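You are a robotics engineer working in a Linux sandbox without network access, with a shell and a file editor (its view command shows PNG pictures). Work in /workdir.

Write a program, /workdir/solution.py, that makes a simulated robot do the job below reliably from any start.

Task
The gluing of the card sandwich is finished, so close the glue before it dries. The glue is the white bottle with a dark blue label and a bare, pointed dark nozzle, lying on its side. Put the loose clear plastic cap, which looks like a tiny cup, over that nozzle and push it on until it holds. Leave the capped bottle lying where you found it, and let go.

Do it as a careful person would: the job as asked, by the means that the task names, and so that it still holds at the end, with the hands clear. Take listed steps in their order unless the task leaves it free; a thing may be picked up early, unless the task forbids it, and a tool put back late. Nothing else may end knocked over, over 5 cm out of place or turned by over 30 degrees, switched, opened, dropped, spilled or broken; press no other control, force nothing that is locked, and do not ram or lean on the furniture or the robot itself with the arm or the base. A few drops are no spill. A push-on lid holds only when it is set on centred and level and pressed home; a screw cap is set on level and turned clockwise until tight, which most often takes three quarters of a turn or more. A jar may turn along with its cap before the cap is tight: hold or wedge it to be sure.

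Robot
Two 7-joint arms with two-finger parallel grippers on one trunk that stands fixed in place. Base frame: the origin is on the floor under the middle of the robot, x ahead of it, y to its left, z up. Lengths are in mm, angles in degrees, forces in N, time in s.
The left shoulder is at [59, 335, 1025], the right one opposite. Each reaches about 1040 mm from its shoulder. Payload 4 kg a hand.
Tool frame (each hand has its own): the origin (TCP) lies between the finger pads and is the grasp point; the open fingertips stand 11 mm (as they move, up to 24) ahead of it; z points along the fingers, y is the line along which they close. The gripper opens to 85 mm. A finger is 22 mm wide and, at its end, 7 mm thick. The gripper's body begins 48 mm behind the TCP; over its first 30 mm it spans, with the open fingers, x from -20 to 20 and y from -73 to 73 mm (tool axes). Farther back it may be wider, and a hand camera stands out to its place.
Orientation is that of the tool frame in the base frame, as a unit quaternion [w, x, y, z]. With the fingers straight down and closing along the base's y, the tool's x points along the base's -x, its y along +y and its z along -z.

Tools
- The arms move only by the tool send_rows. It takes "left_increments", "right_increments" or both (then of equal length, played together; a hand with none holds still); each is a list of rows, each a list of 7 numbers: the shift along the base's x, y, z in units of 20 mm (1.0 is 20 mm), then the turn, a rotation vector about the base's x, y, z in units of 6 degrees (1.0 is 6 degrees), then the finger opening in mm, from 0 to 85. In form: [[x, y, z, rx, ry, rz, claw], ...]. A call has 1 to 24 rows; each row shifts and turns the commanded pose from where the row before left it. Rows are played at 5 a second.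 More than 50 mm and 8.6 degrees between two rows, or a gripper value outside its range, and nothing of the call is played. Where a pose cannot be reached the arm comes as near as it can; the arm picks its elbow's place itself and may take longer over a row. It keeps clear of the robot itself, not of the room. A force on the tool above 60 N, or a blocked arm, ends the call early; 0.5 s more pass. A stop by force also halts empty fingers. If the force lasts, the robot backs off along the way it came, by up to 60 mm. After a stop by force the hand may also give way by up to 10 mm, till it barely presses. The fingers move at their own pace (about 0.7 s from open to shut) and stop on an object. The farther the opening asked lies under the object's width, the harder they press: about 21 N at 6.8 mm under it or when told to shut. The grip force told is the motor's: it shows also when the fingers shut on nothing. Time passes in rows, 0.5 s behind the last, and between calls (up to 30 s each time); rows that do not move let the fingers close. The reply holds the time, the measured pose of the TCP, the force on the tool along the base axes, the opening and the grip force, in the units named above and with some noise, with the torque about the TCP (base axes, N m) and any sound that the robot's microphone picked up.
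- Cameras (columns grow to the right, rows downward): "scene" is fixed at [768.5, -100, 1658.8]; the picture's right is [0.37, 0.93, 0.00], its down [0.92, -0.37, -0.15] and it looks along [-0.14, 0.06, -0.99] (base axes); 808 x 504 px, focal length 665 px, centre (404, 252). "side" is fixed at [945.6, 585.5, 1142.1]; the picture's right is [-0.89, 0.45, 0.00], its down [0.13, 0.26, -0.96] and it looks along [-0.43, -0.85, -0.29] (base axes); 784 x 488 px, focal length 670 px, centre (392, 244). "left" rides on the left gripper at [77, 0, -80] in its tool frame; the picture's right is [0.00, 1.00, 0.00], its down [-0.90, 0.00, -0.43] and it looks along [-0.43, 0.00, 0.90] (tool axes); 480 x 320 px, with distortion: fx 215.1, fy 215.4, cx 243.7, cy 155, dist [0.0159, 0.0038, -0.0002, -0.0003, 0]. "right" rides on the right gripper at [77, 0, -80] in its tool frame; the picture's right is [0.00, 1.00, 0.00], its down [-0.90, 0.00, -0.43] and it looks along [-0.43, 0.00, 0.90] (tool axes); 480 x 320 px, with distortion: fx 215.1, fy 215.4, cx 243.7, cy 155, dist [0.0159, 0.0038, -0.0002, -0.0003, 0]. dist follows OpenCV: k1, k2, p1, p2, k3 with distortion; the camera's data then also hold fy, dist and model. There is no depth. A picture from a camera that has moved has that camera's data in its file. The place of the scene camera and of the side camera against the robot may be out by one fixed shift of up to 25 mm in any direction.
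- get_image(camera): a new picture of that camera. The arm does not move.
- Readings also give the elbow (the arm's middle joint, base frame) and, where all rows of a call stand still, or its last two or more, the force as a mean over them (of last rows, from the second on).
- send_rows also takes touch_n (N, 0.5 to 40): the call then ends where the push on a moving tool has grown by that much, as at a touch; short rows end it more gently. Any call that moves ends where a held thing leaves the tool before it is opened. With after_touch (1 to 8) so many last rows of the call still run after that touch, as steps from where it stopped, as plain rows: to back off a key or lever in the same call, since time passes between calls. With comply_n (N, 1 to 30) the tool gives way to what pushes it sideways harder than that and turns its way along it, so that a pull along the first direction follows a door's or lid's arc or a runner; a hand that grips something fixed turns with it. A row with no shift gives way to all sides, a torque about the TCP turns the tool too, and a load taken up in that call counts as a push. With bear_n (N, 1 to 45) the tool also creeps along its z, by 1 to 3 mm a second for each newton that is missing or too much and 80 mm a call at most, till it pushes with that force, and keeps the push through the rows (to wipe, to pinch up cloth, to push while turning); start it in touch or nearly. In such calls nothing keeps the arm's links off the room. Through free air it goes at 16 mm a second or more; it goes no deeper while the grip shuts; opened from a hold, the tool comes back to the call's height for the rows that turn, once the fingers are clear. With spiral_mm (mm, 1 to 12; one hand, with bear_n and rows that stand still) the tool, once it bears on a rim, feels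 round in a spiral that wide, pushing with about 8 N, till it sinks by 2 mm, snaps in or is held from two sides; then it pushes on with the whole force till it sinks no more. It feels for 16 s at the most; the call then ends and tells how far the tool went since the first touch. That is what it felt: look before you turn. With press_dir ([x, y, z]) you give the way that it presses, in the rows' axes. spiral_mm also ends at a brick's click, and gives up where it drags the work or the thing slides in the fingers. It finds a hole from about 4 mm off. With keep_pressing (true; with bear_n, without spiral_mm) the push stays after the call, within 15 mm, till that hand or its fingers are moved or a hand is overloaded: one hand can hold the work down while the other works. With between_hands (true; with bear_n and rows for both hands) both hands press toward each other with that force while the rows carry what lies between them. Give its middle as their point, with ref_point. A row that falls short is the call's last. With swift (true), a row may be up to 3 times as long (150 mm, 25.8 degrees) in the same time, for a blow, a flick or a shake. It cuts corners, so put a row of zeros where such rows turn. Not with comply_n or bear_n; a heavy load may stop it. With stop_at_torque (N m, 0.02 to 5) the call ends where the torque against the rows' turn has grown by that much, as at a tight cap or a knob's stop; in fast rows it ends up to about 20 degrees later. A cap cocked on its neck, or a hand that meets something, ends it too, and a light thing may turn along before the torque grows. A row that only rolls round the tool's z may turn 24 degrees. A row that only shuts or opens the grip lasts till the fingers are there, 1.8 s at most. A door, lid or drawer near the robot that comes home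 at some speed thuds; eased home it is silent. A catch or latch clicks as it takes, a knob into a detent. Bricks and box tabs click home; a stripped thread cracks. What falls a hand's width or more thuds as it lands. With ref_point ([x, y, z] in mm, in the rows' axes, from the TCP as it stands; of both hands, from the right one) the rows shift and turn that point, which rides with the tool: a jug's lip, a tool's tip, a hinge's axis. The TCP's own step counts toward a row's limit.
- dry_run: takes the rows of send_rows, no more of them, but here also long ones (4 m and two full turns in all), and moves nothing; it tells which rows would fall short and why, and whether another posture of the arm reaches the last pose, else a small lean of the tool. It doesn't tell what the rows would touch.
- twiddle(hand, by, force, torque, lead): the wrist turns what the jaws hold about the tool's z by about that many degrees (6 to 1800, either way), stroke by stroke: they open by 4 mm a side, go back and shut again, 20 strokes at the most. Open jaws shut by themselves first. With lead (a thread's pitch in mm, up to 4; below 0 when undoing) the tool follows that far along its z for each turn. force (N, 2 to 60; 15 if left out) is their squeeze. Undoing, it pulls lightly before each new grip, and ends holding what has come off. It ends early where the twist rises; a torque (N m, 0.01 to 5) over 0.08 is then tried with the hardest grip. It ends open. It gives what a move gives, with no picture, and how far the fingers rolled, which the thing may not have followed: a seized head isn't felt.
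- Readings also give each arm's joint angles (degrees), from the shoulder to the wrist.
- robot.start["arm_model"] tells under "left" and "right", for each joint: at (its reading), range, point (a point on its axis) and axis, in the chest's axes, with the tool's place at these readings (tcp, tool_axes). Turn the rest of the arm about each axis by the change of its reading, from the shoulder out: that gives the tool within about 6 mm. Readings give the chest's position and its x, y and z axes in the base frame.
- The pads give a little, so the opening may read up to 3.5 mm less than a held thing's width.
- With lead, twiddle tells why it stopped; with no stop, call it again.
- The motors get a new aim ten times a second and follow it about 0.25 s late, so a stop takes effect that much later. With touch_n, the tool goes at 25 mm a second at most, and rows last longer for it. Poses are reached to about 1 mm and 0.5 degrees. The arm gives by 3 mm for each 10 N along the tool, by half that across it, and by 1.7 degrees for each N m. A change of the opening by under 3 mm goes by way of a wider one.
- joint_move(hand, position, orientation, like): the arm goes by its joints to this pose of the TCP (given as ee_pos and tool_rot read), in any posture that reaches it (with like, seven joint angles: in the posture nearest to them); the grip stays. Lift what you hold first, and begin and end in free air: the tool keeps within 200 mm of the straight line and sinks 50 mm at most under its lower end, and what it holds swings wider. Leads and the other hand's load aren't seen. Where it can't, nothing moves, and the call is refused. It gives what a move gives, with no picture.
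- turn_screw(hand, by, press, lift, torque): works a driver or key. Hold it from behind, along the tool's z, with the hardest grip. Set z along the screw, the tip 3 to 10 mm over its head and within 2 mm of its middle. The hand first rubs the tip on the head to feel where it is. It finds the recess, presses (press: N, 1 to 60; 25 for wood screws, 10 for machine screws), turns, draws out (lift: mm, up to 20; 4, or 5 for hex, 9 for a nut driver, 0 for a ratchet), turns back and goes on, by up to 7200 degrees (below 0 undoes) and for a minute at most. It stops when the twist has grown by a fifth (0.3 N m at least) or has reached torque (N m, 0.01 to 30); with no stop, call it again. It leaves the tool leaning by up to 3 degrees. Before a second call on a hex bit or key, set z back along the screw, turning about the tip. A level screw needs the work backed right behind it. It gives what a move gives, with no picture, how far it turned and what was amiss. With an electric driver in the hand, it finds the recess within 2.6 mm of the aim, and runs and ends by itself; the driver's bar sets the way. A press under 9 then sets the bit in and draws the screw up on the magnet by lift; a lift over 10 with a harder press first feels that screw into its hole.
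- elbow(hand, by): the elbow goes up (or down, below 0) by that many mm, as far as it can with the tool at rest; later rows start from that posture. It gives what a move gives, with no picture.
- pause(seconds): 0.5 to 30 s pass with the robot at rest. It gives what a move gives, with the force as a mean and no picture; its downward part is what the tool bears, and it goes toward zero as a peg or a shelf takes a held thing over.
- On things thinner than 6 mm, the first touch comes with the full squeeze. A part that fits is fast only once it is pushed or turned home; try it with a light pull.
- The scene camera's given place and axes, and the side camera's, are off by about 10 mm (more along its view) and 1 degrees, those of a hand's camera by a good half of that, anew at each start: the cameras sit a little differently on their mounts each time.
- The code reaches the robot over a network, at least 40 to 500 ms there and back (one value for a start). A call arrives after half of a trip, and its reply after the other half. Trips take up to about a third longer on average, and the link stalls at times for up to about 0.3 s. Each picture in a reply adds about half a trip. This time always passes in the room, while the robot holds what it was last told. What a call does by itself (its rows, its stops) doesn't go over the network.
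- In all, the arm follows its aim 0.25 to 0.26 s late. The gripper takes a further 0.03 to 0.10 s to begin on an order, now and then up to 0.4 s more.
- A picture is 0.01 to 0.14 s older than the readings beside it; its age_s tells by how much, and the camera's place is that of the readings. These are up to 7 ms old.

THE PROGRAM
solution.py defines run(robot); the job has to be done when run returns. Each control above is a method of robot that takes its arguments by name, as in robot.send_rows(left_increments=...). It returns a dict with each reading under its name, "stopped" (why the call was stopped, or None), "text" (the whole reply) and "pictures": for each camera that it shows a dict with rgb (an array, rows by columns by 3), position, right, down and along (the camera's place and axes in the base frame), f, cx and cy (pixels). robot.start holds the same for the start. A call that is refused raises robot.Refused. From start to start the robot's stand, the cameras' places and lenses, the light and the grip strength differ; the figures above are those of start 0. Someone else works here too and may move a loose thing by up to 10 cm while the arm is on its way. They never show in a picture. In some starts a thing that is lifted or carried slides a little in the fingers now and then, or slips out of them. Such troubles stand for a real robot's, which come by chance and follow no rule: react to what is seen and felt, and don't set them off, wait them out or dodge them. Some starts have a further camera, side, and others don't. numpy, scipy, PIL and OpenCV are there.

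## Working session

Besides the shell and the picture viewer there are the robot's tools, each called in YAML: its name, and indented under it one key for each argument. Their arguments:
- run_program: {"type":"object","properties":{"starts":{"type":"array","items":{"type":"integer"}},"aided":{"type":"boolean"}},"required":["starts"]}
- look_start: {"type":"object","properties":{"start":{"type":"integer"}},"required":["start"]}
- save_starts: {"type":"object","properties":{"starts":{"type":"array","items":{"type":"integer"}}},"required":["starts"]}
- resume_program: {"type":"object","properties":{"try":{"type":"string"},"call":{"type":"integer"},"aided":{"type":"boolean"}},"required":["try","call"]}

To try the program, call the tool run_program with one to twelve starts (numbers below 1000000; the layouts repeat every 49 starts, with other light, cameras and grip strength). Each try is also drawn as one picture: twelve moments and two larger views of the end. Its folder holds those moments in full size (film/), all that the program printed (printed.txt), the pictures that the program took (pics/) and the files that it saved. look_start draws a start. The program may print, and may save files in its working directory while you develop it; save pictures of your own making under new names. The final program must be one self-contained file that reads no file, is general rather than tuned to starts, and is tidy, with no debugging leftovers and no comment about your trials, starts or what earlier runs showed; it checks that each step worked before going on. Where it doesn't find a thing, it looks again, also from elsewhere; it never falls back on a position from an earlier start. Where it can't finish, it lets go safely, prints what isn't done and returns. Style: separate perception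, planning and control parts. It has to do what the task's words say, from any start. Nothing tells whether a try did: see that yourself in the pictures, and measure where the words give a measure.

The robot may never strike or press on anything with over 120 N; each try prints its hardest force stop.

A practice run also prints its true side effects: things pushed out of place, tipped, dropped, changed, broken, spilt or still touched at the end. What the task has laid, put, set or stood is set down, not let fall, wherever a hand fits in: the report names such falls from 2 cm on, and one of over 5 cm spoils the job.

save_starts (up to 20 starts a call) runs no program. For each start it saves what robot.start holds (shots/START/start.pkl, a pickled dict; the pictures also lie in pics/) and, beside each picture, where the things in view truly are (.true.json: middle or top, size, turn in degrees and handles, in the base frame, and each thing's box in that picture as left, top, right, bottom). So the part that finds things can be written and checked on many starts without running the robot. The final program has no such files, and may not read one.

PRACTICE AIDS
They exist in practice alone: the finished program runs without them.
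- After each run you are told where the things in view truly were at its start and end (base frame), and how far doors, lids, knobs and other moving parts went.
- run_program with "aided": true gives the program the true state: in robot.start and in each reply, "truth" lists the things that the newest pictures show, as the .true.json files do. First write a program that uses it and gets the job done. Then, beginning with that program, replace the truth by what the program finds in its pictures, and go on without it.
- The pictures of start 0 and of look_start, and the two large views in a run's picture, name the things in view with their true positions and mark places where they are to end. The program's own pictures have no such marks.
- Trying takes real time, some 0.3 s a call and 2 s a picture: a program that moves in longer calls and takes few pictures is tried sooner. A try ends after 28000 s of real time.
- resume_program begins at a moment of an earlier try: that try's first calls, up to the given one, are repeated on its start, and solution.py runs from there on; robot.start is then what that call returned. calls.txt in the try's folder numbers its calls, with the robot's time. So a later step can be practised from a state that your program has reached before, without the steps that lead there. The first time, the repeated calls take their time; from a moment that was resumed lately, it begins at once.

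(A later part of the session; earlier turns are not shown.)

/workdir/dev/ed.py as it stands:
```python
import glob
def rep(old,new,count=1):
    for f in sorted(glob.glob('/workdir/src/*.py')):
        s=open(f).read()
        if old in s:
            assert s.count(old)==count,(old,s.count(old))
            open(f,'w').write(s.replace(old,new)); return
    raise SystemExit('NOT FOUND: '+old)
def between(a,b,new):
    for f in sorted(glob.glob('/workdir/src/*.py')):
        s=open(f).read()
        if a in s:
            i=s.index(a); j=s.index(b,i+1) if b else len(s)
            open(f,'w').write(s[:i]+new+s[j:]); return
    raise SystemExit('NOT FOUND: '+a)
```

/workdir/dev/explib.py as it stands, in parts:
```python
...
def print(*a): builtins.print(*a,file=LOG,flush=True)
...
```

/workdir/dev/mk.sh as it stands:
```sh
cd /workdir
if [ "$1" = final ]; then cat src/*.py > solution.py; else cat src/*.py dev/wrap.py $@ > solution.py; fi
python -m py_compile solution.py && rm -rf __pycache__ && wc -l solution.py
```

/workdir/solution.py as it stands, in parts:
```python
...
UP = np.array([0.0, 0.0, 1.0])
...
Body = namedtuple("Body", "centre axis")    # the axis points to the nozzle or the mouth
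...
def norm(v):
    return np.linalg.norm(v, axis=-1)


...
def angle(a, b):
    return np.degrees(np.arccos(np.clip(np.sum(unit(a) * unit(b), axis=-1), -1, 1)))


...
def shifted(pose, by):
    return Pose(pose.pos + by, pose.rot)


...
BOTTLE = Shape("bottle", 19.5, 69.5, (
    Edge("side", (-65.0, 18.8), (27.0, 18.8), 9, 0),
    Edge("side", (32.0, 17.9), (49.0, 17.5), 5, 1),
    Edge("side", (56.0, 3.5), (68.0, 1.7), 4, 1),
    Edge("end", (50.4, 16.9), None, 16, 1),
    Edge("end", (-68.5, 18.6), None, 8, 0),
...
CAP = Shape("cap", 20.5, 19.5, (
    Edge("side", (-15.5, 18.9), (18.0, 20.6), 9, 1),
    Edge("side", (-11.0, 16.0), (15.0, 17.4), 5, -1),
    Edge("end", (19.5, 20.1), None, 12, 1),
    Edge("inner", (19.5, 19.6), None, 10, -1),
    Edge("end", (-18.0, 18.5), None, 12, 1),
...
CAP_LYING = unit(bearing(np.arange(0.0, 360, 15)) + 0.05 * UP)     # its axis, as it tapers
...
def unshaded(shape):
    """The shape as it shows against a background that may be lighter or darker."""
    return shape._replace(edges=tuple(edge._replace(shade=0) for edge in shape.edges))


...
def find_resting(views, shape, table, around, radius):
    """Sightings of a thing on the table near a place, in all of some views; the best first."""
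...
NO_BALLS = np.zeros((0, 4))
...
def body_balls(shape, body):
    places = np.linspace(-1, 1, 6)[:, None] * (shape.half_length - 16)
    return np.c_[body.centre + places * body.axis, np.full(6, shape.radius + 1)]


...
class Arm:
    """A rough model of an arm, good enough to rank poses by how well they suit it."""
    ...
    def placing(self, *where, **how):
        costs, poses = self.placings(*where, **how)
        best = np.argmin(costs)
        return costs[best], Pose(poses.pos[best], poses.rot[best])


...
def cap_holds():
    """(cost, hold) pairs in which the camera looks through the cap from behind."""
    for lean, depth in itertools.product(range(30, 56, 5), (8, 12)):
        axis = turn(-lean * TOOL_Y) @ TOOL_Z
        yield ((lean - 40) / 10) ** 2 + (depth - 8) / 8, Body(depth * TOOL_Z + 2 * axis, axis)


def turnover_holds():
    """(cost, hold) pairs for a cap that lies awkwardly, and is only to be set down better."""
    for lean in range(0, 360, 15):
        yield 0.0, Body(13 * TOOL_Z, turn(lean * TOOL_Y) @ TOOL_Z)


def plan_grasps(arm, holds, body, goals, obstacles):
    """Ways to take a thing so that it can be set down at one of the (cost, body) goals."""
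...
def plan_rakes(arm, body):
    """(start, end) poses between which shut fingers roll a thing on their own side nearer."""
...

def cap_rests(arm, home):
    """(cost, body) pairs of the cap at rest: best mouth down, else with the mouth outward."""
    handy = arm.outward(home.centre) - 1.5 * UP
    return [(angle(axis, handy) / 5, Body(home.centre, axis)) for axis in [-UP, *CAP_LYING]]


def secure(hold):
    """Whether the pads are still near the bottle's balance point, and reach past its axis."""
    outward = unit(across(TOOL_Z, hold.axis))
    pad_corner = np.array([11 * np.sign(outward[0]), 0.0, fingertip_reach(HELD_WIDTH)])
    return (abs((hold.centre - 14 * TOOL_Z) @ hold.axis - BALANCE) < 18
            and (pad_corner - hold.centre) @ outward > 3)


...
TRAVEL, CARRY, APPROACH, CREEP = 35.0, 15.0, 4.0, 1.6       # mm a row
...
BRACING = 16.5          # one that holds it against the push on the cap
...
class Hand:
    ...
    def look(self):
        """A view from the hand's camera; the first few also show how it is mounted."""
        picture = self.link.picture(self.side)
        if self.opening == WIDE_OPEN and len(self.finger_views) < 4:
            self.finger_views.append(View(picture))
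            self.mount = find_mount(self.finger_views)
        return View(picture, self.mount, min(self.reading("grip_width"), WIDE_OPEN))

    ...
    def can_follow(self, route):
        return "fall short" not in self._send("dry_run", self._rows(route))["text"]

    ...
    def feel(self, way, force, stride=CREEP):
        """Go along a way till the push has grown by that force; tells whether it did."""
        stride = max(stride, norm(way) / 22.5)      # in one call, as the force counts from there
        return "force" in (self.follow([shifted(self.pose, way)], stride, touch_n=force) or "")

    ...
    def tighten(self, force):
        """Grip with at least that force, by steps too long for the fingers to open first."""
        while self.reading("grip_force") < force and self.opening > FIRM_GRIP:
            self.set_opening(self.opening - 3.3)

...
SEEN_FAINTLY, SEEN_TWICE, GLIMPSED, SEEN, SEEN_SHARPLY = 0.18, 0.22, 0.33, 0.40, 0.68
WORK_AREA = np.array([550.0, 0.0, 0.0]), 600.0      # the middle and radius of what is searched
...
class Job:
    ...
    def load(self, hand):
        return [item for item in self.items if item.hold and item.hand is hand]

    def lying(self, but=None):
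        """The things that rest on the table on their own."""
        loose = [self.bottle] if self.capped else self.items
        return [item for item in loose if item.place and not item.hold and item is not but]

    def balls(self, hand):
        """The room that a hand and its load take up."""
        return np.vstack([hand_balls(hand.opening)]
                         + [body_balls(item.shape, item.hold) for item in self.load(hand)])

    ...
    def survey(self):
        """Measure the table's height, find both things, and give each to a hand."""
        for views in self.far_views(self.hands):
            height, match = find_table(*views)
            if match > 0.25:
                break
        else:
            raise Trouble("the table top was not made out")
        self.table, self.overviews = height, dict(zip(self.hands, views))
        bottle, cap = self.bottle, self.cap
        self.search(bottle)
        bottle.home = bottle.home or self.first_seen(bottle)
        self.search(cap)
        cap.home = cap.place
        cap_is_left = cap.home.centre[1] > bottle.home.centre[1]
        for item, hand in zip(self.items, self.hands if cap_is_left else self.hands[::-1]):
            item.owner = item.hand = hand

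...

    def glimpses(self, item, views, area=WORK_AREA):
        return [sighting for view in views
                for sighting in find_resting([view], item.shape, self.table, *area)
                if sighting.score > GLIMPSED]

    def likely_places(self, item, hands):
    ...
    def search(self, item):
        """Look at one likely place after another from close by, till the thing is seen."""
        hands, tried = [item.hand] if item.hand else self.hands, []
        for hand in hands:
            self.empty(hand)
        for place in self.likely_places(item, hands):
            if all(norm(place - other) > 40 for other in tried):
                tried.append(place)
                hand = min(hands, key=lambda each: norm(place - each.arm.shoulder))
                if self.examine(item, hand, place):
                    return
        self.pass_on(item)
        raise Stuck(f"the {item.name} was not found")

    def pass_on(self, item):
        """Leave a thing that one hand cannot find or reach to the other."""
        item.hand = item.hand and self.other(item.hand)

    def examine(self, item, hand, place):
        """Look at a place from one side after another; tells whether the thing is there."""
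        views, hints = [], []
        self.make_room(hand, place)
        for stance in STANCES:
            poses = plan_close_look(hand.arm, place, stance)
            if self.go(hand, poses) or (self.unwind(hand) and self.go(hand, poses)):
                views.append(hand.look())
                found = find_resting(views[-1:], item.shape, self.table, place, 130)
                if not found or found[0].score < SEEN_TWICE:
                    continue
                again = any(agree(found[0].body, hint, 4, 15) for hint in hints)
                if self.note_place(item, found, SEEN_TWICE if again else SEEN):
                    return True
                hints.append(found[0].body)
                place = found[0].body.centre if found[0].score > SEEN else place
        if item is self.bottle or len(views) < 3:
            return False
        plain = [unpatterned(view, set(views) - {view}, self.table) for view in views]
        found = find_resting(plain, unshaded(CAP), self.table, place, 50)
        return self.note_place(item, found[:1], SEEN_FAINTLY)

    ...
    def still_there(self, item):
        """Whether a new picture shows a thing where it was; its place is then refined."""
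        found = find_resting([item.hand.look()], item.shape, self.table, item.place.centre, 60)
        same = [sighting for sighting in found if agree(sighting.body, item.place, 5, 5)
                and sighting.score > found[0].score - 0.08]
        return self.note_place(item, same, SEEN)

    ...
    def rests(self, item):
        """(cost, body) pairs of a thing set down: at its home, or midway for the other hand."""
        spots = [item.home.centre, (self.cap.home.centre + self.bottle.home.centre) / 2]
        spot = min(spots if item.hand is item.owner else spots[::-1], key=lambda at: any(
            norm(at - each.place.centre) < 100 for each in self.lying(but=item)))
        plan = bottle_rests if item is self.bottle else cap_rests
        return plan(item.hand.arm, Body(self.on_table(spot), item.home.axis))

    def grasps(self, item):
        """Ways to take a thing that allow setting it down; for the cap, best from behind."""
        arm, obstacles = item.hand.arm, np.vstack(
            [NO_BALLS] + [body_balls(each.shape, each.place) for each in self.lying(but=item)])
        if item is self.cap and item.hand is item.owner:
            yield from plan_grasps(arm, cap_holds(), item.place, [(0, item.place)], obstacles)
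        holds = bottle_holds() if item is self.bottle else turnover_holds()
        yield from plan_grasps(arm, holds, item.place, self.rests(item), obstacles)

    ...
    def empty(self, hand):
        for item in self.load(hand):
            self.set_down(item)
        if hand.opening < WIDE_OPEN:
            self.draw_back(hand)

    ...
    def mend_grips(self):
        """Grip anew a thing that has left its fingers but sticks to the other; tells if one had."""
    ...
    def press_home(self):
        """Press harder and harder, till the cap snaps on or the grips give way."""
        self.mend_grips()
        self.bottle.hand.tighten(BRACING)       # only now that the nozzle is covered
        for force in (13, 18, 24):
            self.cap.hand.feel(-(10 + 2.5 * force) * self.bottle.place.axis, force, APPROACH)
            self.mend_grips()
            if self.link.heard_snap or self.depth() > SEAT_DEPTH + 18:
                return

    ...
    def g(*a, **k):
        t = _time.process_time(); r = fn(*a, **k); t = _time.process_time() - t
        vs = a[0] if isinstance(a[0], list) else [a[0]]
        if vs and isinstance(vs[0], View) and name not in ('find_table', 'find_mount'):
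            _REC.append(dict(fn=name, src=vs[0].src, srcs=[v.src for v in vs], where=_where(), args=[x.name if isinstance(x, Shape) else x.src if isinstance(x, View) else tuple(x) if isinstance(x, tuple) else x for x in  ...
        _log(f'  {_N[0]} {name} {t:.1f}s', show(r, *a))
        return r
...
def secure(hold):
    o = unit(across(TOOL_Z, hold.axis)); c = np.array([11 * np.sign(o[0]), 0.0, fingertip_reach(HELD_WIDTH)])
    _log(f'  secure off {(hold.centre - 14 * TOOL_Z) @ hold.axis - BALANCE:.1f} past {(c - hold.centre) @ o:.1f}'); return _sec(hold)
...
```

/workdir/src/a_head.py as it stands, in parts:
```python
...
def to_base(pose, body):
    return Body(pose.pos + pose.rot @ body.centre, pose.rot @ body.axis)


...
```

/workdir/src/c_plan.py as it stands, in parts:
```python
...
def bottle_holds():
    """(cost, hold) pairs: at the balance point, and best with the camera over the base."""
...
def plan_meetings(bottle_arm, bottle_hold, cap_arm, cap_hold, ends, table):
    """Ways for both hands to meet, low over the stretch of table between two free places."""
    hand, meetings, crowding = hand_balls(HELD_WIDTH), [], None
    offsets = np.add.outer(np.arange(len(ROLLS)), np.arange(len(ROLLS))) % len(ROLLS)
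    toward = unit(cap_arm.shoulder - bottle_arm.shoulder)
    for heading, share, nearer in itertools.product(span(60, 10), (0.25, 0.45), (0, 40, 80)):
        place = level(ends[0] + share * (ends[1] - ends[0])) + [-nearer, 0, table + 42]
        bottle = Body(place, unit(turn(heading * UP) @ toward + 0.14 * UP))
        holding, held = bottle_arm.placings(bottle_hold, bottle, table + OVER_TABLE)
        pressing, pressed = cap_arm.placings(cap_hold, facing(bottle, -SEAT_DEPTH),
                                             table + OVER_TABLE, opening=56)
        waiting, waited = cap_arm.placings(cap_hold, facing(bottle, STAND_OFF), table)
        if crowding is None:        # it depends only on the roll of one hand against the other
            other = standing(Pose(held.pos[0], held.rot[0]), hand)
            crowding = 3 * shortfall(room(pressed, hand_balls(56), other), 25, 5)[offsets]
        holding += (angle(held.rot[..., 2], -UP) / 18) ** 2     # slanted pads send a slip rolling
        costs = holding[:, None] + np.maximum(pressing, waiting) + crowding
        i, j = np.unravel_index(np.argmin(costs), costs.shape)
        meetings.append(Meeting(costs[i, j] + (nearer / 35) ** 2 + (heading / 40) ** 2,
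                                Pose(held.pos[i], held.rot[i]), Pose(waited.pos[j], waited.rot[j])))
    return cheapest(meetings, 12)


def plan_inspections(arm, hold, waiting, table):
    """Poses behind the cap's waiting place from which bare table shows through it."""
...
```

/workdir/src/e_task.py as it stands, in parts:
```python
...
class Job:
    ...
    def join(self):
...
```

```bash
cd /workdir && cat > /tmp/e7.py <<'EOF'
from ed import *
between('''def cap_rests(arm, home):''','''def secure(hold)''','''def cap_rests(arm, home):
    """(cost, body) pairs of the cap in easy reach: best mouth down, else the mouth outward."""
    outward = arm.outward(home.centre)
    spot = home.centre - np.clip((home.centre - arm.shoulder) @ outward - 750, 0, 70) * outward
    return [(angle(axis, outward - 1.5 * UP) / 5, Body(spot, axis)) for axis in [-UP, *CAP_LYING]]


''')
rep('''            self.cap.hand.feel(-(10 + 2.5 * force) * self.bottle.place.axis, force, APPROACH)
''','''            way = (10 + 2.5 * force) * bottle.place.axis
            if cap.hand.can_follow([shifted(cap.hand.pose, -way)]):
                cap.hand.feel(-way, force, APPROACH)
            else:
                bottle.hand.feel(way, force, APPROACH)
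''')
rep('''        self.mend_grips()
        self.bottle.hand.tighten(BRACING)       # only''','''        bottle, cap = self.bottle, self.cap
        self.mend_grips()
        bottle.hand.tighten(BRACING)        # only''')
rep('''    def glimpses(self, item, views, area=WORK_AREA):
        return [sighting for view in views
                for sighting in find_resting([view], item.shape, self.table, *area)
                if sighting.score > GLIMPSED]
''','''    def sightings(self, views, shape, around, radius):
        """Sightings on the table, without those that take the lying bottle for the cap."""
        taken = (NO_BALLS if shape is BOTTLE else self.obstacles(self.cap))[:, :3]
        return [sighting for sighting in find_resting(views, shape, self.table, around, radius)
                if np.all(norm(taken - sighting.body.centre) > 25)]

    def glimpses(self, item, views, area=WORK_AREA):
        return [sighting for view in views for sighting in self.sightings([view], item.shape, *area)
                if sighting.score > GLIMPSED]
''')
rep("find_resting(views[-1:], item.shape, self.table, place, 130)","self.sightings(views[-1:], item.shape, place, 130)")
rep("find_resting(plain, unshaded(CAP), self.table, place, 50)","self.sightings(plain, unshaded(CAP), place, 50)")
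rep("find_resting([item.hand.look()], item.shape, self.table, item.place.centre, 60)","self.sightings([item.hand.look()], item.shape, item.place.centre, 60)")
rep('''        arm, obstacles = item.hand.arm, np.vstack(
            [NO_BALLS] + [body_balls(each.shape, each.place) for each in self.lying(but=item)])
''','''        arm, obstacles = item.hand.arm, self.obstacles(item)
''')
rep('''    def balls(self, hand):
''','''    def obstacles(self, item):
        """The room taken up by what lies on the table besides a thing."""
        return np.vstack([NO_BALLS]
                         + [body_balls(each.shape, each.place) for each in self.lying(but=item)])

    def balls(self, hand):
''')
rep('''            self.empty(hand)
        for place in self.likely''','''            self.empty(hand)
        if self.bottle in self.lying(but=item) and not self.bottle.untouched:
            self.search(self.bottle)
        item.untouched = False
        for place in self.likely''')
rep('''        hand = item.hand
        item.untouched = False
        for start, end in plan_rakes(hand.arm, item.place):
            route = self.route(hand, shifted(start, 30 * UP), then=[start, end])
            if route:
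''','''        hand = item.hand
        for start, end in plan_rakes(hand.arm, item.place):
            route = self.route(hand, shifted(start, 30 * UP), then=[start, end])
            if route:
                item.untouched = False
''')
between('''        spots = [item.home.centre,''','''        plan = bottle_rests if''','''        spots = [item.home.centre, (self.cap.home.centre + self.bottle.home.centre) / 2]
        taken = [each.place.centre for each in self.lying(but=item) if each.untouched]
        spot = min(spots if item.hand is item.owner else spots[::-1],
                   key=lambda at: any(norm(at - other) < 100 for other in taken))
''')
EOF
PYTHONPATH=dev python /tmp/e7.py && sh dev/mk.sh final && awk 'length>100' src/*.py; ls shots | head -3; cat > dev/t_turn.py <<'EOF'
import sys,pickle; sys.path.insert(0,'/workdir'); sys.dont_write_bytecode=True
from solution import *
st=pickle.load(open('/workdir/shots/0/start.pkl','rb')); L=Arm(st,'left'); R=Arm(st,'right')
for hx,hy in ((770,100),(820,200),(870,150)):
  home=Body(np.array([hx,hy,779.5]),-UP)
  for px,py in ((hx,hy),(hx-15,hy-156)):
    out=''
    for ax in [UP,*CAP_LYING]:
        b=Body(np.array([px,py,779.5]),ax); r='L'
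        for n in range(5):
            if plan_grasps(L,cap_holds(),b,[(0,b)],NO_BALLS): r=str(n); break
            goals=cap_rests(L,home); g=plan_grasps(L,turnover_holds(),b,goals,NO_BALLS)
            if not g: r='R'; break
            b=min(goals,key=lambda x:x[0]+L.placing(g[0].hold,x[1],757)[0])[1]
        out+=r
    print((hx,hy),(px,py),out)
EOF
python dev/t_turn.py
```

```text
1578 solution.py
0
1
10
(770, 100) (770, 100) 2000001111111111111000000
(770, 100) (755, -56) 2000111112222211111000000
(820, 200) (820, 200) 2000001111111111111100000
(820, 200) (805, 44) 2000011111222221111000000
(870, 150) (870, 150) 20000111122222221R1100000
(870, 150) (855, -6) 2000RRRR22222222RRRR00000
```

```bash
cd /workdir && cat > dev/t_slant.py <<'EOF'
import sys,pickle; sys.dont_write_bytecode=True
src=''.join(open(f'/workdir/src/{n}.py').read() for n in ('a_head','b_perc','c_plan'))
src=src.replace("        costs = holding[:, None] +","        waiting += (np.degrees(np.arcsin(np.abs(waited.rot[:, 2, 1]))) / K) ** 2\n        costs = holding[:, None] +")
exec(src)
st=pickle.load(open('/workdir/shots/0/start.pkl','rb')); L=Arm(st,'left'); R=Arm(st,'right')
ch=min(cap_holds(),key=lambda x:x[0]+(x[1].centre[2]<12))[1]; bh=min(bottle_holds(),key=lambda x:x[0])[1]
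sl=lambda p: np.degrees(np.arcsin(abs(p.rot[2,1])))
for K in (1e9,30,20,14):
  for x,y in ((741,-213),(791,-113),(841,-163)):
    b=np.array([x,y,779.5]); m=plan_meetings(R,bh,L,ch,(b,b+[29,313,0]),760)[0]
    B=to_base(m.bottle_pose,bh); C=to_base(m.cap_pose,ch); I=plan_inspections(L,ch,C,760)
    pr=shifted(m.cap_pose,-95*B.axis); w=pr.pos-L.hand*pr.rot[:,2]-L.shoulder
    print(K,(x,y),f'cost{m.cost:.1f} dx{B.centre[0]-x:.0f} dy{B.centre[1]-y:.0f} h{np.degrees(np.arctan2(B.axis[1],B.axis[0])):.0f} slant{sl(m.cap_pose):.0f} slack{L.upper+L.fore-norm(w):.0f} capdx{C.centre[0]-x:.0f} insp dx{to_base(I[0],ch).centre[0]-x:.0f}',[int(sl(p)) for p in I])
EOF
python dev/t_slant.py
```

```text
1000000000.0 (741, -213) cost1.4 dx7 dy78 h90 slant44 slack147 capdx7 insp dx7 [50, 59, 46, 58]
1000000000.0 (791, -113) cost2.8 dx7 dy78 h100 slant44 slack161 capdx-13 insp dx-26 [50, 59, 46, 58]
1000000000.0 (841, -163) cost3.6 dx7 dy78 h100 slant44 slack98 capdx-13 insp dx-26 [55, 61, 50, 57]
30 (741, -213) cost2.2 dx7 dy78 h100 slant20 slack107 capdx-13 insp dx-26 [53, 61, 46, 58]
30 (791, -113) cost3.5 dx7 dy78 h100 slant10 slack58 capdx-13 insp dx-26 [50, 59, 46, 58]
30 (841, -163) cost4.7 dx-33 dy78 h100 slant15 slack52 capdx-53 insp dx-66 [53, 59, 50, 58]
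20 (741, -213) cost2.4 dx7 dy78 h100 slant10 slack77 capdx-13 insp dx-26 [53, 61, 46, 58]
20 (791, -113) cost3.6 dx7 dy78 h100 slant10 slack58 capdx-13 insp dx-26 [50, 59, 46, 58]
20 (841, -163) cost4.8 dx-33 dy78 h110 slant5 slack54 capdx-72 insp dx-99 [55, 59, 50, 58]
14 (741, -213) cost2.4 dx7 dy78 h100 slant5 slack61 capdx-13 insp dx-26 [53, 61, 46, 58]
14 (791, -113) cost3.7 dx7 dy78 h110 slant5 slack77 capdx-32 insp dx-59 [55, 61, 46, 58]
14 (841, -163) cost4.8 dx-33 dy78 h110 slant5 slack54 capdx-72 insp dx-99 [55, 59, 50, 58]
```

```bash
cd /workdir && ls && ls src dev && wc -l src/*.py solution.py && cat dev/mk.sh
```

```text
dev
pics
runs
shots
solution.py
src
start0
v
dev:
aims.py
ba.py
brief.py
cam.py
capset.py
crop.py
ed.py
exp1.py
exp2.py
exp3.py
exp4.py
explib.py
falls.py
lg.py
list.py
load.py
matset.py
mk.sh
mont.py
mounts.pkl
moved.py
mover.py
pics.py
sh.sh
sum.py
t_cap.py
t_cap2.py
t_cap3.py
t_cap4.py
t_cap5.py
t_conf.py
t_dims.py
t_find.py
t_hb.py
t_hb2.py
t_hb3.py
t_held.py
t_ly.py
t_mat.py
t_mat2.py
t_mat3.py
t_mat4.py
t_mount.py
t_plan.py
t_rest.py
t_rim.py
t_slant.py
t_slide.py
t_stay.py
t_sub.py
t_turn.py
t_x.py
wrap.py
x_drop.py
x_home.py
x_lay.py
x_lose.py
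x_rub.py
x_stray.py
x_tilt.py
x_unw.py
x_up.py
x_weak.py

src:
a_head.py
b_perc.py
c_plan.py
d_ctrl.py
e_task.py
   103 src/a_head.py
   445 src/b_perc.py
   301 src/c_plan.py
   135 src/d_ctrl.py
   594 src/e_task.py
  1578 solution.py
  3156 total
cd /workdir
if [ "$1" = final ]; then cat src/*.py > solution.py; else cat src/*.py dev/wrap.py $@ > solution.py; fi
python -m py_compile solution.py && rm -rf __pycache__ && wc -l solution.py
```

```bash
cd /workdir && cat src/a_head.py src/e_task.py
```

```text
"""Put the clear cap on the glue bottle and leave the bottle lying where it was.

One hand takes the cap so that its camera looks through it. The other lifts the
bottle a little, with a grip too light to squeeze glue out. The two meet just
above the table, where the cap is centred by sight, slid on and pressed home.

Lengths are in mm, angles in degrees, forces in N.
"""
import contextlib
import copy
import itertools
from collections import namedtuple

import cv2
import numpy as np
from scipy.spatial.transform import Rotation

# =============================================================================
# Geometry
# =============================================================================

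UP = np.array([0.0, 0.0, 1.0])
TOOL_Y, TOOL_Z = np.eye(3)[1:]

Pose = namedtuple("Pose", "pos rot")        # a tool frame; rot's columns are its axes
Body = namedtuple("Body", "centre axis")    # the axis points to the nozzle or the mouth


class Trouble(Exception):
    """A step did not work."""


class Stuck(Trouble):
    """A step did not work though all its ways were tried."""


def norm(v):
    return np.linalg.norm(v, axis=-1)


def unit(v):
    v = np.asarray(v, float)
    return v / np.maximum(norm(v), 1e-9)[..., None]


def across(v, axis):
    """The part of v that is perpendicular to a unit axis."""
    return v - np.sum(v * axis, axis=-1, keepdims=True) * axis


def level(v):
    return across(v, UP)


def bearing(degrees):
    a = np.radians(degrees)
    return np.stack([np.cos(a), np.sin(a), np.zeros_like(a)], axis=-1)


def angle(a, b):
    return np.degrees(np.arccos(np.clip(np.sum(unit(a) * unit(b), axis=-1), -1, 1)))


def turn(rotation_vector):
    return Rotation.from_rotvec(rotation_vector, degrees=True).as_matrix()


def turn_between(start, end):
    return Rotation.from_matrix(end @ start.T).as_rotvec(degrees=True)


def swing(a, b):
    """The rotation vector of the shortest turn from direction a to direction b."""
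    return unit(np.cross(a, b)) * angle(a, b)


def frame(first, second):
    second = unit(across(second, first))
    return np.column_stack([first, second, np.cross(first, second)])


def shifted(pose, by):
    return Pose(pose.pos + by, pose.rot)


def to_tool(pose, body):
    return Body((body.centre - pose.pos) @ pose.rot, body.axis @ pose.rot)


def to_base(pose, body):
    return Body(pose.pos + pose.rot @ body.centre, pose.rot @ body.axis)


def agree(first, second, distance, degrees):
    return (norm(first.centre - second.centre) < distance
            and angle(first.axis, second.axis) < degrees)


def fingertip_reach(opening):
    """How far the fingertips stand ahead of the TCP; they swing on 57 mm links."""
    return np.sqrt(57.0 ** 2 - (opening / 2 - 5.2) ** 2) - 32.8




# =============================================================================
# The job
# =============================================================================

ATTEMPTS, DEAD_ENDS = 24, 5     # how many of either before a step is given up
# The least scores of outlines.
SEEN_FAINTLY, SEEN_TWICE, GLIMPSED, SEEN, SEEN_SHARPLY = 0.18, 0.22, 0.33, 0.40, 0.68
WORK_AREA = np.array([550.0, 0.0, 0.0]), 600.0      # the middle and radius of what is searched
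# Where a hand stands for one close look after another: (back, aside, over, lean).
STANCES = ((80, 0, 60, 58), (70, 90, 55, 56), (110, 0, 45, 66), (70, -90, 55, 56))
# Where the cap is aimed each time it is offered to the collar: (above, beside) its centre.
AIMS = ((0, 0.2), (0, 0.2), (0.6, 0.5), (-0.6, 0.5), (0, -0.5), (0.9, -0.3), (-0.9, -0.3),
        (0, 1.3), (0, -1.4), (1.5, 0.3), (-1.5, 0.3))


class Item:
    """The bottle or the cap, and what is known of it."""

    def __init__(self, shape):
        self.shape, self.name = shape, shape.name
        self.owner = None       # the hand that holds it when the two are joined
        self.hand = None        # the one that deals with it now; the other, if it has strayed
        self.place = None       # the Body where it was last known to be
        self.untouched = False  # whether it was seen resting there and left alone since
        self.hold = None        # the Body in that hand's frame, while it is held
        self.home = None        # the Body where it was first seen


class Job:
    def __init__(self, robot):
        self.link = Link(robot)
        self.hands = [Hand(self.link, "left"), Hand(self.link, "right")]
        self.items = self.cap, self.bottle = Item(CAP), Item(BOTTLE)
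        self.table = -np.inf
        self.overviews = {}     # each hand's view of the table before anything was touched
        self.capped = self.returned = False

    def do(self):
        if self.persist(self.survey):
            self.persist(self.close_bottle)
            self.persist(self.put_back)

    def persist(self, step):
        """Try a step, each time from what is then in hand; tells whether it came to work."""
        dead_ends = 0
        for _ in range(ATTEMPTS):
            try:
                step()
                return True
            except Trouble as trouble:
                print(f"Trouble: {trouble}.")
                self.note_grips()
                dead_ends += isinstance(trouble, Stuck)
                if dead_ends == DEAD_ENDS:
                    break
        return False

    # ---- moving about -------------------------------------------------------

    def note_grips(self):
        """Note where the held things are; returns those that are held no longer."""
        held = [item for item in self.items if item.hold]
        for item in held:
            item.place = to_base(item.hand.pose, item.hold)
            item.hold = item.hold if item.hand.loaded else None
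        return [item for item in held if not item.hold]

    def check_grips(self):
        for item in self.note_grips():
            raise Trouble(f"the {item.name} is not between the fingers")

    def other(self, hand):
        return next(each for each in self.hands if each is not hand)

    def load(self, hand):
        return [item for item in self.items if item.hold and item.hand is hand]

    def lying(self, but=None):
        """The things that rest on the table on their own."""
        loose = [self.bottle] if self.capped else self.items
        return [item for item in loose if item.place and not item.hold and item is not but]

    def obstacles(self, item):
        """The room taken up by what lies on the table besides a thing."""
        return np.vstack([NO_BALLS]
                         + [body_balls(each.shape, each.place) for each in self.lying(but=item)])

    def balls(self, hand):
        """The room that a hand and its load take up."""
        return np.vstack([hand_balls(hand.opening)]
                         + [body_balls(item.shape, item.hold) for item in self.load(hand)])

    def routes(self, hand, pose):
        return plan_routes(hand.arm, hand.pose, pose, self.balls(hand), self.table,
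                           [item.place.centre for item in self.lying()],
                           keep_level=self.bottle in self.load(hand))

    def reaches(self, hand, pose):
        return any(hand.can_follow(route) for route in self.routes(hand, pose))

    def route(self, hand, pose, then=()):
        """A route past the other hand that the arm can follow, and go on from; or None."""
        balls, other = self.balls(hand), self.other(hand)
        in_the_way = standing(other.pose, self.balls(other))
        free = (route for route in self.routes(hand, pose) if passes(route, balls, in_the_way))
        return next((route for route in free if hand.can_follow([*route, *then])), None)

    def travel(self, hand, route):
        try:
            hand.move(route, CARRY if hand.loaded else TRAVEL)
        finally:
            self.check_grips()

    def go(self, hand, poses):
        """Go to the first of some poses that can be reached; tells whether one could."""
        route = next(filter(None, (self.route(hand, pose) for pose in poses)), None)
        if route:
            self.travel(hand, route)
        return bool(route)

    def make_room(self, hand, place, width=230):
        """Move the other hand to its own side of a place where this one is to work."""
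        other = self.other(hand)
        lacking = width - (other.pose.pos - place) @ other.arm.aside
        if lacking > 10:
            self.go(other, [shifted(other.pose, share * (lacking + 30) * other.arm.aside)
                            for share in (1, 0.7, 0.4)])

    def unwind(self, hand):
        """Free an empty hand's wrist, high over the table; tells whether it was wound up."""
        if not hand.wound:
            return False
        high = plan_lookouts(hand.arm)[0]
        self.make_room(hand, high.pos)
        self.go(hand, [shifted(hand.pose, (high.pos - hand.pose.pos) * UP), high, hover(hand.pose)])
        with contextlib.suppress(Trouble):
            hand.unwind(high)
        return not hand.wound

    # ---- finding things -----------------------------------------------------

    def on_table(self, place):
        return level(place) + (self.table + REST_HEIGHT) * UP

    def far_views(self, hands):
        """Sets of views of the whole work area, one for each hand, each from somewhere else."""
        for poses in zip(*(plan_lookouts(hand.arm) for hand in hands)):
            for hand, pose in zip(hands, poses):
                self.make_room(hand, pose.pos)
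                self.go(hand, [pose])
            yield [hand.look() for hand in hands]

    def survey(self):
        """Measure the table's height, find both things, and give each to a hand."""
        for views in self.far_views(self.hands):
            height, match = find_table(*views)
            if match > 0.25:
                break
        else:
            raise Trouble("the table top was not made out")
        self.table, self.overviews = height, dict(zip(self.hands, views))
        bottle, cap = self.bottle, self.cap
        self.search(bottle)
        bottle.home = bottle.home or self.first_seen(bottle)
        self.search(cap)
        cap.home = cap.place
        cap_is_left = cap.home.centre[1] > bottle.home.centre[1]
        for item, hand in zip(self.items, self.hands if cap_is_left else self.hands[::-1]):
            item.owner = item.hand = hand

    def first_seen(self, item):
        """Where the overviews show a thing that someone may have moved since."""
        found = self.glimpses(item, self.overviews.values(), (item.place.centre, 160))
        first, score = max(found, key=lambda sighting: sighting.score, default=(None, 0))
        return first if score > SEEN and not agree(first, item.place, 10, 6) else item.place

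    def sightings(self, views, shape, around, radius):
        """Sightings on the table, without those that take the lying bottle for the cap."""
        taken = (NO_BALLS if shape is BOTTLE else self.obstacles(self.cap))[:, :3]
        return [sighting for sighting in find_resting(views, shape, self.table, around, radius)
                if np.all(norm(taken - sighting.body.centre) > 25)]

    def glimpses(self, item, views, area=WORK_AREA):
        return [sighting for view in views for sighting in self.sightings([view], item.shape, *area)
                if sighting.score > GLIMPSED]

    def likely_places(self, item, hands):
        """Where a thing was, then where something looks like it or has newly come to lie."""
        if item.place:
            yield self.on_table(item.place.centre)
        else:
            yield from best_places(self.glimpses(item, self.overviews.values()))
        for number, views in enumerate(self.far_views(hands)):
            yield from best_places(self.glimpses(item, views))
            if number == 0 and item.place:
                changes = find_changes(views[0], self.overviews[hands[0]], self.table, *WORK_AREA)
                yield from sorted(best_places(changes), key=lambda at: norm(at - item.place.centre))
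        yield from best_places(self.glimpses(item, [View(self.link.picture("scene"))]))

    def search(self, item):
        """Look at one likely place after another from close by, till the thing is seen."""
        hands, tried = [item.hand] if item.hand else self.hands, []
        for hand in hands:
            self.empty(hand)
        if self.bottle in self.lying(but=item) and not self.bottle.untouched:
            self.search(self.bottle)
        item.untouched = False
        for place in self.likely_places(item, hands):
            if all(norm(place - other) > 40 for other in tried):
                tried.append(place)
                hand = min(hands, key=lambda each: norm(place - each.arm.shoulder))
                if self.examine(item, hand, place):
                    return
        self.pass_on(item)
        raise Stuck(f"the {item.name} was not found")

    def pass_on(self, item):
        """Leave a thing that one hand cannot find or reach to the other."""
        item.hand = item.hand and self.other(item.hand)

    def examine(self, item, hand, place):
        """Look at a place from one side after another; tells whether the thing is there."""
        views, hints = [], []
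        self.make_room(hand, place)
        for stance in STANCES:
            poses = plan_close_look(hand.arm, place, stance)
            if self.go(hand, poses) or (self.unwind(hand) and self.go(hand, poses)):
                views.append(hand.look())
                found = self.sightings(views[-1:], item.shape, place, 130)
                if not found or found[0].score < SEEN_TWICE:
                    continue
                again = any(agree(found[0].body, hint, 4, 15) for hint in hints)
                if self.note_place(item, found, SEEN_TWICE if again else SEEN):
                    return True
                hints.append(found[0].body)
                place = found[0].body.centre if found[0].score > SEEN else place
        if item is self.bottle or len(views) < 3:
            return False
        plain = [unpatterned(view, set(views) - {view}, self.table) for view in views]
        found = self.sightings(plain, unshaded(CAP), place, 50)
        return self.note_place(item, found[:1], SEEN_FAINTLY)

    def note_place(self, item, sightings, least):
        """Take the best sighting for a thing's place if it is good enough and has no rival."""
        sure = bool(sightings) and sightings[0].score > least and not has_rival(sightings)
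        if sure:
            item.place, item.untouched = sightings[0].body, True
            self.table += (item.place.centre[2] - REST_HEIGHT - self.table) / 2
        return sure

    def still_there(self, item):
        """Whether a new picture shows a thing where it was; its place is then refined."""
        found = self.sightings([item.hand.look()], item.shape, item.place.centre, 60)
        same = [sighting for sighting in found if agree(sighting.body, item.place, 5, 5)
                and sighting.score > found[0].score - 0.08]
        return self.note_place(item, same, SEEN)
< truncated lines 362-374 >
                hand.feel(end.pos - start.pos, 3, APPROACH)
                hand.shift(30 * UP, CARRY)
                return
        self.pass_on(item)
        raise Stuck(f"the {hand.side} hand cannot reach the {item.name}")

    def rests(self, item):
        """(cost, body) pairs of a thing set down: at its home, or midway for the other hand."""
        spots = [item.home.centre, (self.cap.home.centre + self.bottle.home.centre) / 2]
        taken = [each.place.centre for each in self.lying(but=item) if each.untouched]
        spot = min(spots if item.hand is item.owner else spots[::-1],
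                   key=lambda at: any(norm(at - other) < 100 for other in taken))
        plan = bottle_rests if item is self.bottle else cap_rests
        return plan(item.hand.arm, Body(self.on_table(spot), item.home.axis))

    def grasps(self, item):
        """Ways to take a thing that allow setting it down; for the cap, best from behind."""
        arm, obstacles = item.hand.arm, self.obstacles(item)
        if item is self.cap and item.hand is item.owner:
            yield from plan_grasps(arm, cap_holds(), item.place, [(0, item.place)], obstacles)
        holds = bottle_holds() if item is self.bottle else turnover_holds()
        yield from plan_grasps(arm, holds, item.place, self.rests(item), obstacles)

    def hover_over(self, item):
        """Go to where the best possible grasp begins; returns that grasp, or None."""
        self.make_room(item.hand, item.place.centre)
        for grasp in self.grasps(item):
            route = self.route(item.hand, hover(grasp.pose), then=[grasp.pose])
            if route:
                self.travel(item.hand, route)
                return grasp
        return None

    def reach_over(self, item):
        """Hover over a thing once two looks agree on its place; returns the grasp to make."""
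        steady = False
        for _ in range(8):
            expected = item.place
            grasp = self.hover_over(item)
            if grasp and (steady or self.still_there(item)):
                return grasp._replace(pose=carried(grasp.pose, expected, item.place))
            if not grasp and not self.unwind(item.hand):
                self.rake(item)
            self.search(item)
            steady = agree(expected, item.place, 5, 8)
        self.pass_on(item)
        raise Stuck(f"the {item.name} did not come to lie still within reach")

    def take(self, item):
        """Grip a thing where it rests."""
        hand, bottle = item.hand, self.bottle
        self.empty(hand)
        if not item.untouched:
            self.search(item)
        if (hand not in (bottle.hand, bottle.owner)
                and norm(item.place.centre - bottle.place.centre) < 130):
            self.fetch(bottle)      # it would lie in this hand's way
        grasp = self.reach_over(item)
        item.untouched = False
        hand.set_opening(grasp.opening)
        hand.follow([hover(grasp.pose, 35), grasp.pose], APPROACH, touch_n=4)
        if norm(hand.pose.pos - grasp.pose.pos) > 5:
            raise Trouble(f"the fingers met something on their way to the {item.name}")
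        if item is bottle and not self.capped:
            hand.grip_gently(2 * BOTTLE.radius)
        else:
            hand.set_opening(FIRM_GRIP)
        if not hand.loaded:
            raise Trouble(f"the fingers missed the {item.name}")
        item.hold = grasp.hold

    def draw_back(self, hand):
        """Open the fingers, at first only as far as the table allows, and draw them back."""
        hand.set_opening(max(hand.opening, 50))
        hand.follow([hover(hand.pose, 60)], CARRY)
        hand.set_opening(WIDE_OPEN)

    def set_down(self, item):
        """Lower a held thing onto the table, in its place if that can be reached, and let go."""
        hand, goals = item.hand, self.rests(item)
        placings = [(extra, *hand.arm.placing(item.hold, goal, self.table - 3))
                    for extra, goal in goals]
        ranked = cheapest([(extra + cost, pose) for extra, cost, pose in placings], len(goals))
        self.make_room(hand, goals[0][1].centre)
        self.go(hand, [shifted(pose, 12 * UP) for _, pose in ranked])
        height = lowest(hand.pose, self.balls(hand)) - self.table
        if not hand.feel(-(max(height, 0) + 20) * UP, 2):
            raise Trouble(f"no table was felt under the {item.name}")
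        hand.follow([shifted(hand.pose, UP)], APPROACH)
        item.place, item.hold, item.hand = to_base(hand.pose, item.hold), None, item.owner
        self.draw_back(hand)

    def empty(self, hand):
        for item in self.load(hand):
            self.set_down(item)
        if hand.opening < WIDE_OPEN:
            self.draw_back(hand)

    def fetch(self, item):
        """Get a thing into its own hand; one that lies awkwardly is first set down better."""
        for _ in range(4):
            if not item.hold:
                self.take(item)
            if item.hand is item.owner and (item is self.bottle or fit_for_joining(item.hold)):
                return
            self.set_down(item)
        raise Stuck(f"the {item.name} was not turned the right way")

    def measure_bottle(self):
        """See how the bottle now sits between the fingers; tells whether it was made out."""
        bottle = self.bottle
        view = bottle.hand.look()
        body, score = find_held_bottle(view, to_base(view.tool, bottle.hold))
        if score > GLIMPSED:
            bottle.place, bottle.hold = body, to_tool(view.tool, body)
        return score > GLIMPSED

    # ---- joining ------------------------------------------------------------

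    def choose_meeting(self):
        """The best meeting that both hands can reach; without one, the bottle is let go."""
        bottle, cap = self.bottle, self.cap
        for meeting in plan_meetings(bottle.hand.arm, bottle.hold, cap.hand.arm, cap.hold,
                                     (bottle.home.centre, cap.home.centre), self.table):
            if (self.reaches(cap.hand, meeting.cap_pose)
                    and self.reaches(bottle.hand, meeting.bottle_pose)):
                return meeting
        self.set_down(bottle)
        raise Trouble("the hands cannot meet as they hold the things")

    def inspect_cap(self, waiting):
        """Measure the cap between the fingers against the bare table."""
        cap, best = self.cap, Sighting(self.cap.hold, SEEN)
        poses = plan_inspections(cap.hand.arm, cap.hold, waiting, self.table)
        for pose, enough in zip(poses, np.linspace(SEEN_SHARPLY, SEEN, len(poses))):
            self.make_room(cap.hand, pose.pos, 160)
            if self.go(cap.hand, [pose]):
                view = cap.hand.look()
                body, score = find_held_cap(view, to_base(view.tool, cap.hold))
                if score > best.score:
                    best = Sighting(to_tool(view.tool, body), score)
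                if best.score > enough:
                    break
        cap.hold = best.body
        if not (best.score > SEEN and fit_for_joining(cap.hold)):
            self.set_down(cap)
            raise Trouble("the cap sat badly between the fingers")

    def hold_out_bottle(self, pose):
        """Carry the bottle to where the hands meet, and make up for any slip on the way."""
        bottle = self.bottle
        wanted = to_base(pose, bottle.hold)
        self.make_room(bottle.hand, pose.pos, 160)
        for _ in range(3):
            if not self.go(bottle.hand, [pose]):
                raise Trouble("the bottle cannot be held out")
            if not (self.measure_bottle() and secure(bottle.hold)):
                self.set_down(bottle)
                raise Trouble("the bottle sat badly between the fingers")
            if agree(bottle.place, wanted, 12, 5):
                return
            pose = carried(bottle.hand.pose, bottle.place, wanted)

    def bring_together(self):
        """Hold the bottle out, and the cap in line with it a little way off."""
        cap, meeting = self.cap, self.choose_meeting()
        self.inspect_cap(to_base(meeting.cap_pose, cap.hold))
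        self.hold_out_bottle(meeting.bottle_pose)
        pose = carried(meeting.cap_pose, to_base(meeting.cap_pose, cap.hold),
                       facing(self.bottle.place, STAND_OFF))
        if not self.go(cap.hand, [pose]):
            raise Trouble("the cap cannot be brought before the nozzle")

    def sight_collar(self):
        """Measure the bottle's place by looking through the cap."""
        bottle, cap = self.bottle, self.cap
        view = cap.hand.look()
        expected = to_base(view.tool, cap.hold)
        body, score = track_held_cap(view, expected)
        if score < SEEN or not agree(body, expected, 10, 3):
            raise Trouble("the cap has slid between the fingers")
        cap.place, cap.hold = body, to_tool(view.tool, body)
        bottle.place, score = find_collar(view, bottle.place)
        if score < GLIMPSED:
            raise Trouble("the collar was not seen through the cap")
        bottle.hold = to_tool(bottle.hand.pose, bottle.place)

    def cap_route(self, places):
        """The poses of the cap's hand that take the cap through some places."""
        return [carried(self.cap.hand.pose, self.cap.place, place) for place in places]

    def depth(self):
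        """How far the cap's mouth has passed the collar's front, by where the hands are."""
        cap, bottle = (to_base(item.hand.pose, item.hold) for item in self.items)
        return (facing(bottle, 0).centre - cap.centre) @ bottle.axis

    def slide_on(self):
        """Slide the cap over the collar to its seat; where its rim catches, aim anew."""
        bottle, cap = self.bottle, self.cap
        self.sight_collar()
        catch = 0.0     # the depth at which the rim meets the collar
        for aim in AIMS:
            approach = self.cap_route([facing(bottle.place, ENTRY_GAP)])
            cap.hand.move(approach, APPROACH, touch_n=3)
            self.sight_collar()
            entry = self.cap_route(plan_entry(bottle.place, aim))
            touched = (cap.hand.follow(entry, CREEP, touch_n=2.5)
                       or cap.hand.feel(-10 * bottle.place.axis, 2.5))
            if touched and self.depth() > catch + 5.5:
                return
            catch = min(catch, self.depth())
            self.check_grips()
            if not touched:
                raise Trouble("the cap did not come to its seat")
        raise Trouble("the cap's rim kept catching on the collar")

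    def mend_grips(self):
        """Grip anew a thing that has left its fingers but sticks to the other; tells if one had."""
        loose = [(item, other) for item, other in itertools.permutations(self.items)
                 if other.hand.loaded and not item.hand.loaded]
        for item, other in loose:
            hand, place = item.hand, facing(to_base(other.hand.pose, other.hold), -SEAT_DEPTH)
            pose = carried(hand.pose, to_base(hand.pose, item.hold), place)
            hand.set_opening(56)
            hand.follow([pose], APPROACH, touch_n=4)
            hand.set_opening(FIRM_GRIP)
            item.hold = to_tool(hand.pose, place)
        self.check_grips()
        return bool(loose)

    def press_home(self):
        """Press harder and harder, till the cap snaps on or the grips give way."""
        bottle, cap = self.bottle, self.cap
        self.mend_grips()
        bottle.hand.tighten(BRACING)        # only now that the nozzle is covered
        for force in (13, 18, 24):
            way = (10 + 2.5 * force) * bottle.place.axis
            if cap.hand.can_follow([shifted(cap.hand.pose, -way)]):
                cap.hand.feel(-way, force, APPROACH)
            else:
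                bottle.hand.feel(way, force, APPROACH)
            self.mend_grips()
            if self.link.heard_snap or self.depth() > SEAT_DEPTH + 18:
                return

    def stands_pull(self):
        """Whether the cap stands a pull; a light one will do if it was heard to snap."""
        for _ in range(3):
            held = self.cap.hand.feel(40 * self.bottle.place.axis, 3 if self.link.heard_snap else 8)
            if not self.mend_grips():
                break
        return held

    def join(self):
        bottle, cap = self.bottle, self.cap
        self.bring_together()
        waiting, gentle = cap.hand.pose, bottle.hand.opening
        self.link.heard_snap = False
        try:
            self.slide_on()
            self.press_home()
            if not self.stands_pull():
                raise Trouble("the cap does not hold")
            self.capped, cap.hold = True, None
            cap.hand.set_opening(56)
        finally:
            if bottle.hand.opening < gentle and not self.capped:
                bottle.hand.set_opening(gentle)
            out = (waiting.pos - cap.hand.pose.pos) @ bottle.place.axis
            cap.hand.shift(max(out, 0) * bottle.place.axis)

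    def close_bottle(self):
        if not self.capped:
            for item in (self.cap, self.bottle, self.cap):      # its hand may have had to help
                self.fetch(item)
            self.join()
        self.draw_back(self.cap.hand)
        if self.bottle.hold:
            self.measure_bottle()

    # ---- finishing ----------------------------------------------------------

    def put_back(self):
        """Lay the bottle where it was found, and see that it lies there."""
        bottle = self.bottle
        for _ in range(3):
            if bottle.hold:
                self.make_room(bottle.hand, bottle.hand.pose.pos)
                self.set_down(bottle)
            self.search(bottle)
            self.returned = agree(bottle.place, bottle.home, 38, 20)
            if self.returned:
                return
            self.fetch(bottle)
        raise Stuck("the bottle did not stay in its place")

    def withdraw(self):
        """Set down whatever is still held, and take the hands clear."""
        for hand in self.hands:
            with contextlib.suppress(Trouble):
                self.empty(hand)
        for hand in sorted(self.hands, key=lambda each: each.pose.pos @ each.arm.aside):
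            with contextlib.suppress(Trouble):
                if hand.loaded:
                    hand.feel(-70 * UP, 2)
                if hand.opening < WIDE_OPEN:
                    self.draw_back(hand)
                self.go(hand, [resting_pose(hand.arm), shifted(hand.pose, 100 * UP)])


def run(robot):
    job = Job(robot)
    try:
        job.do()
    except Exception as fault:      # whatever goes wrong, nothing may be left in the hands
        print(f"Fault: {fault!r}.")
    job.withdraw()
    if not job.capped:
        print("Not done: the cap is not on the glue bottle.")
    if not job.returned:
        print("Not done: the bottle was not seen lying where it was found.")
    if job.capped and job.returned:
        print("Done: the glue is closed and lies where it was found.")
```

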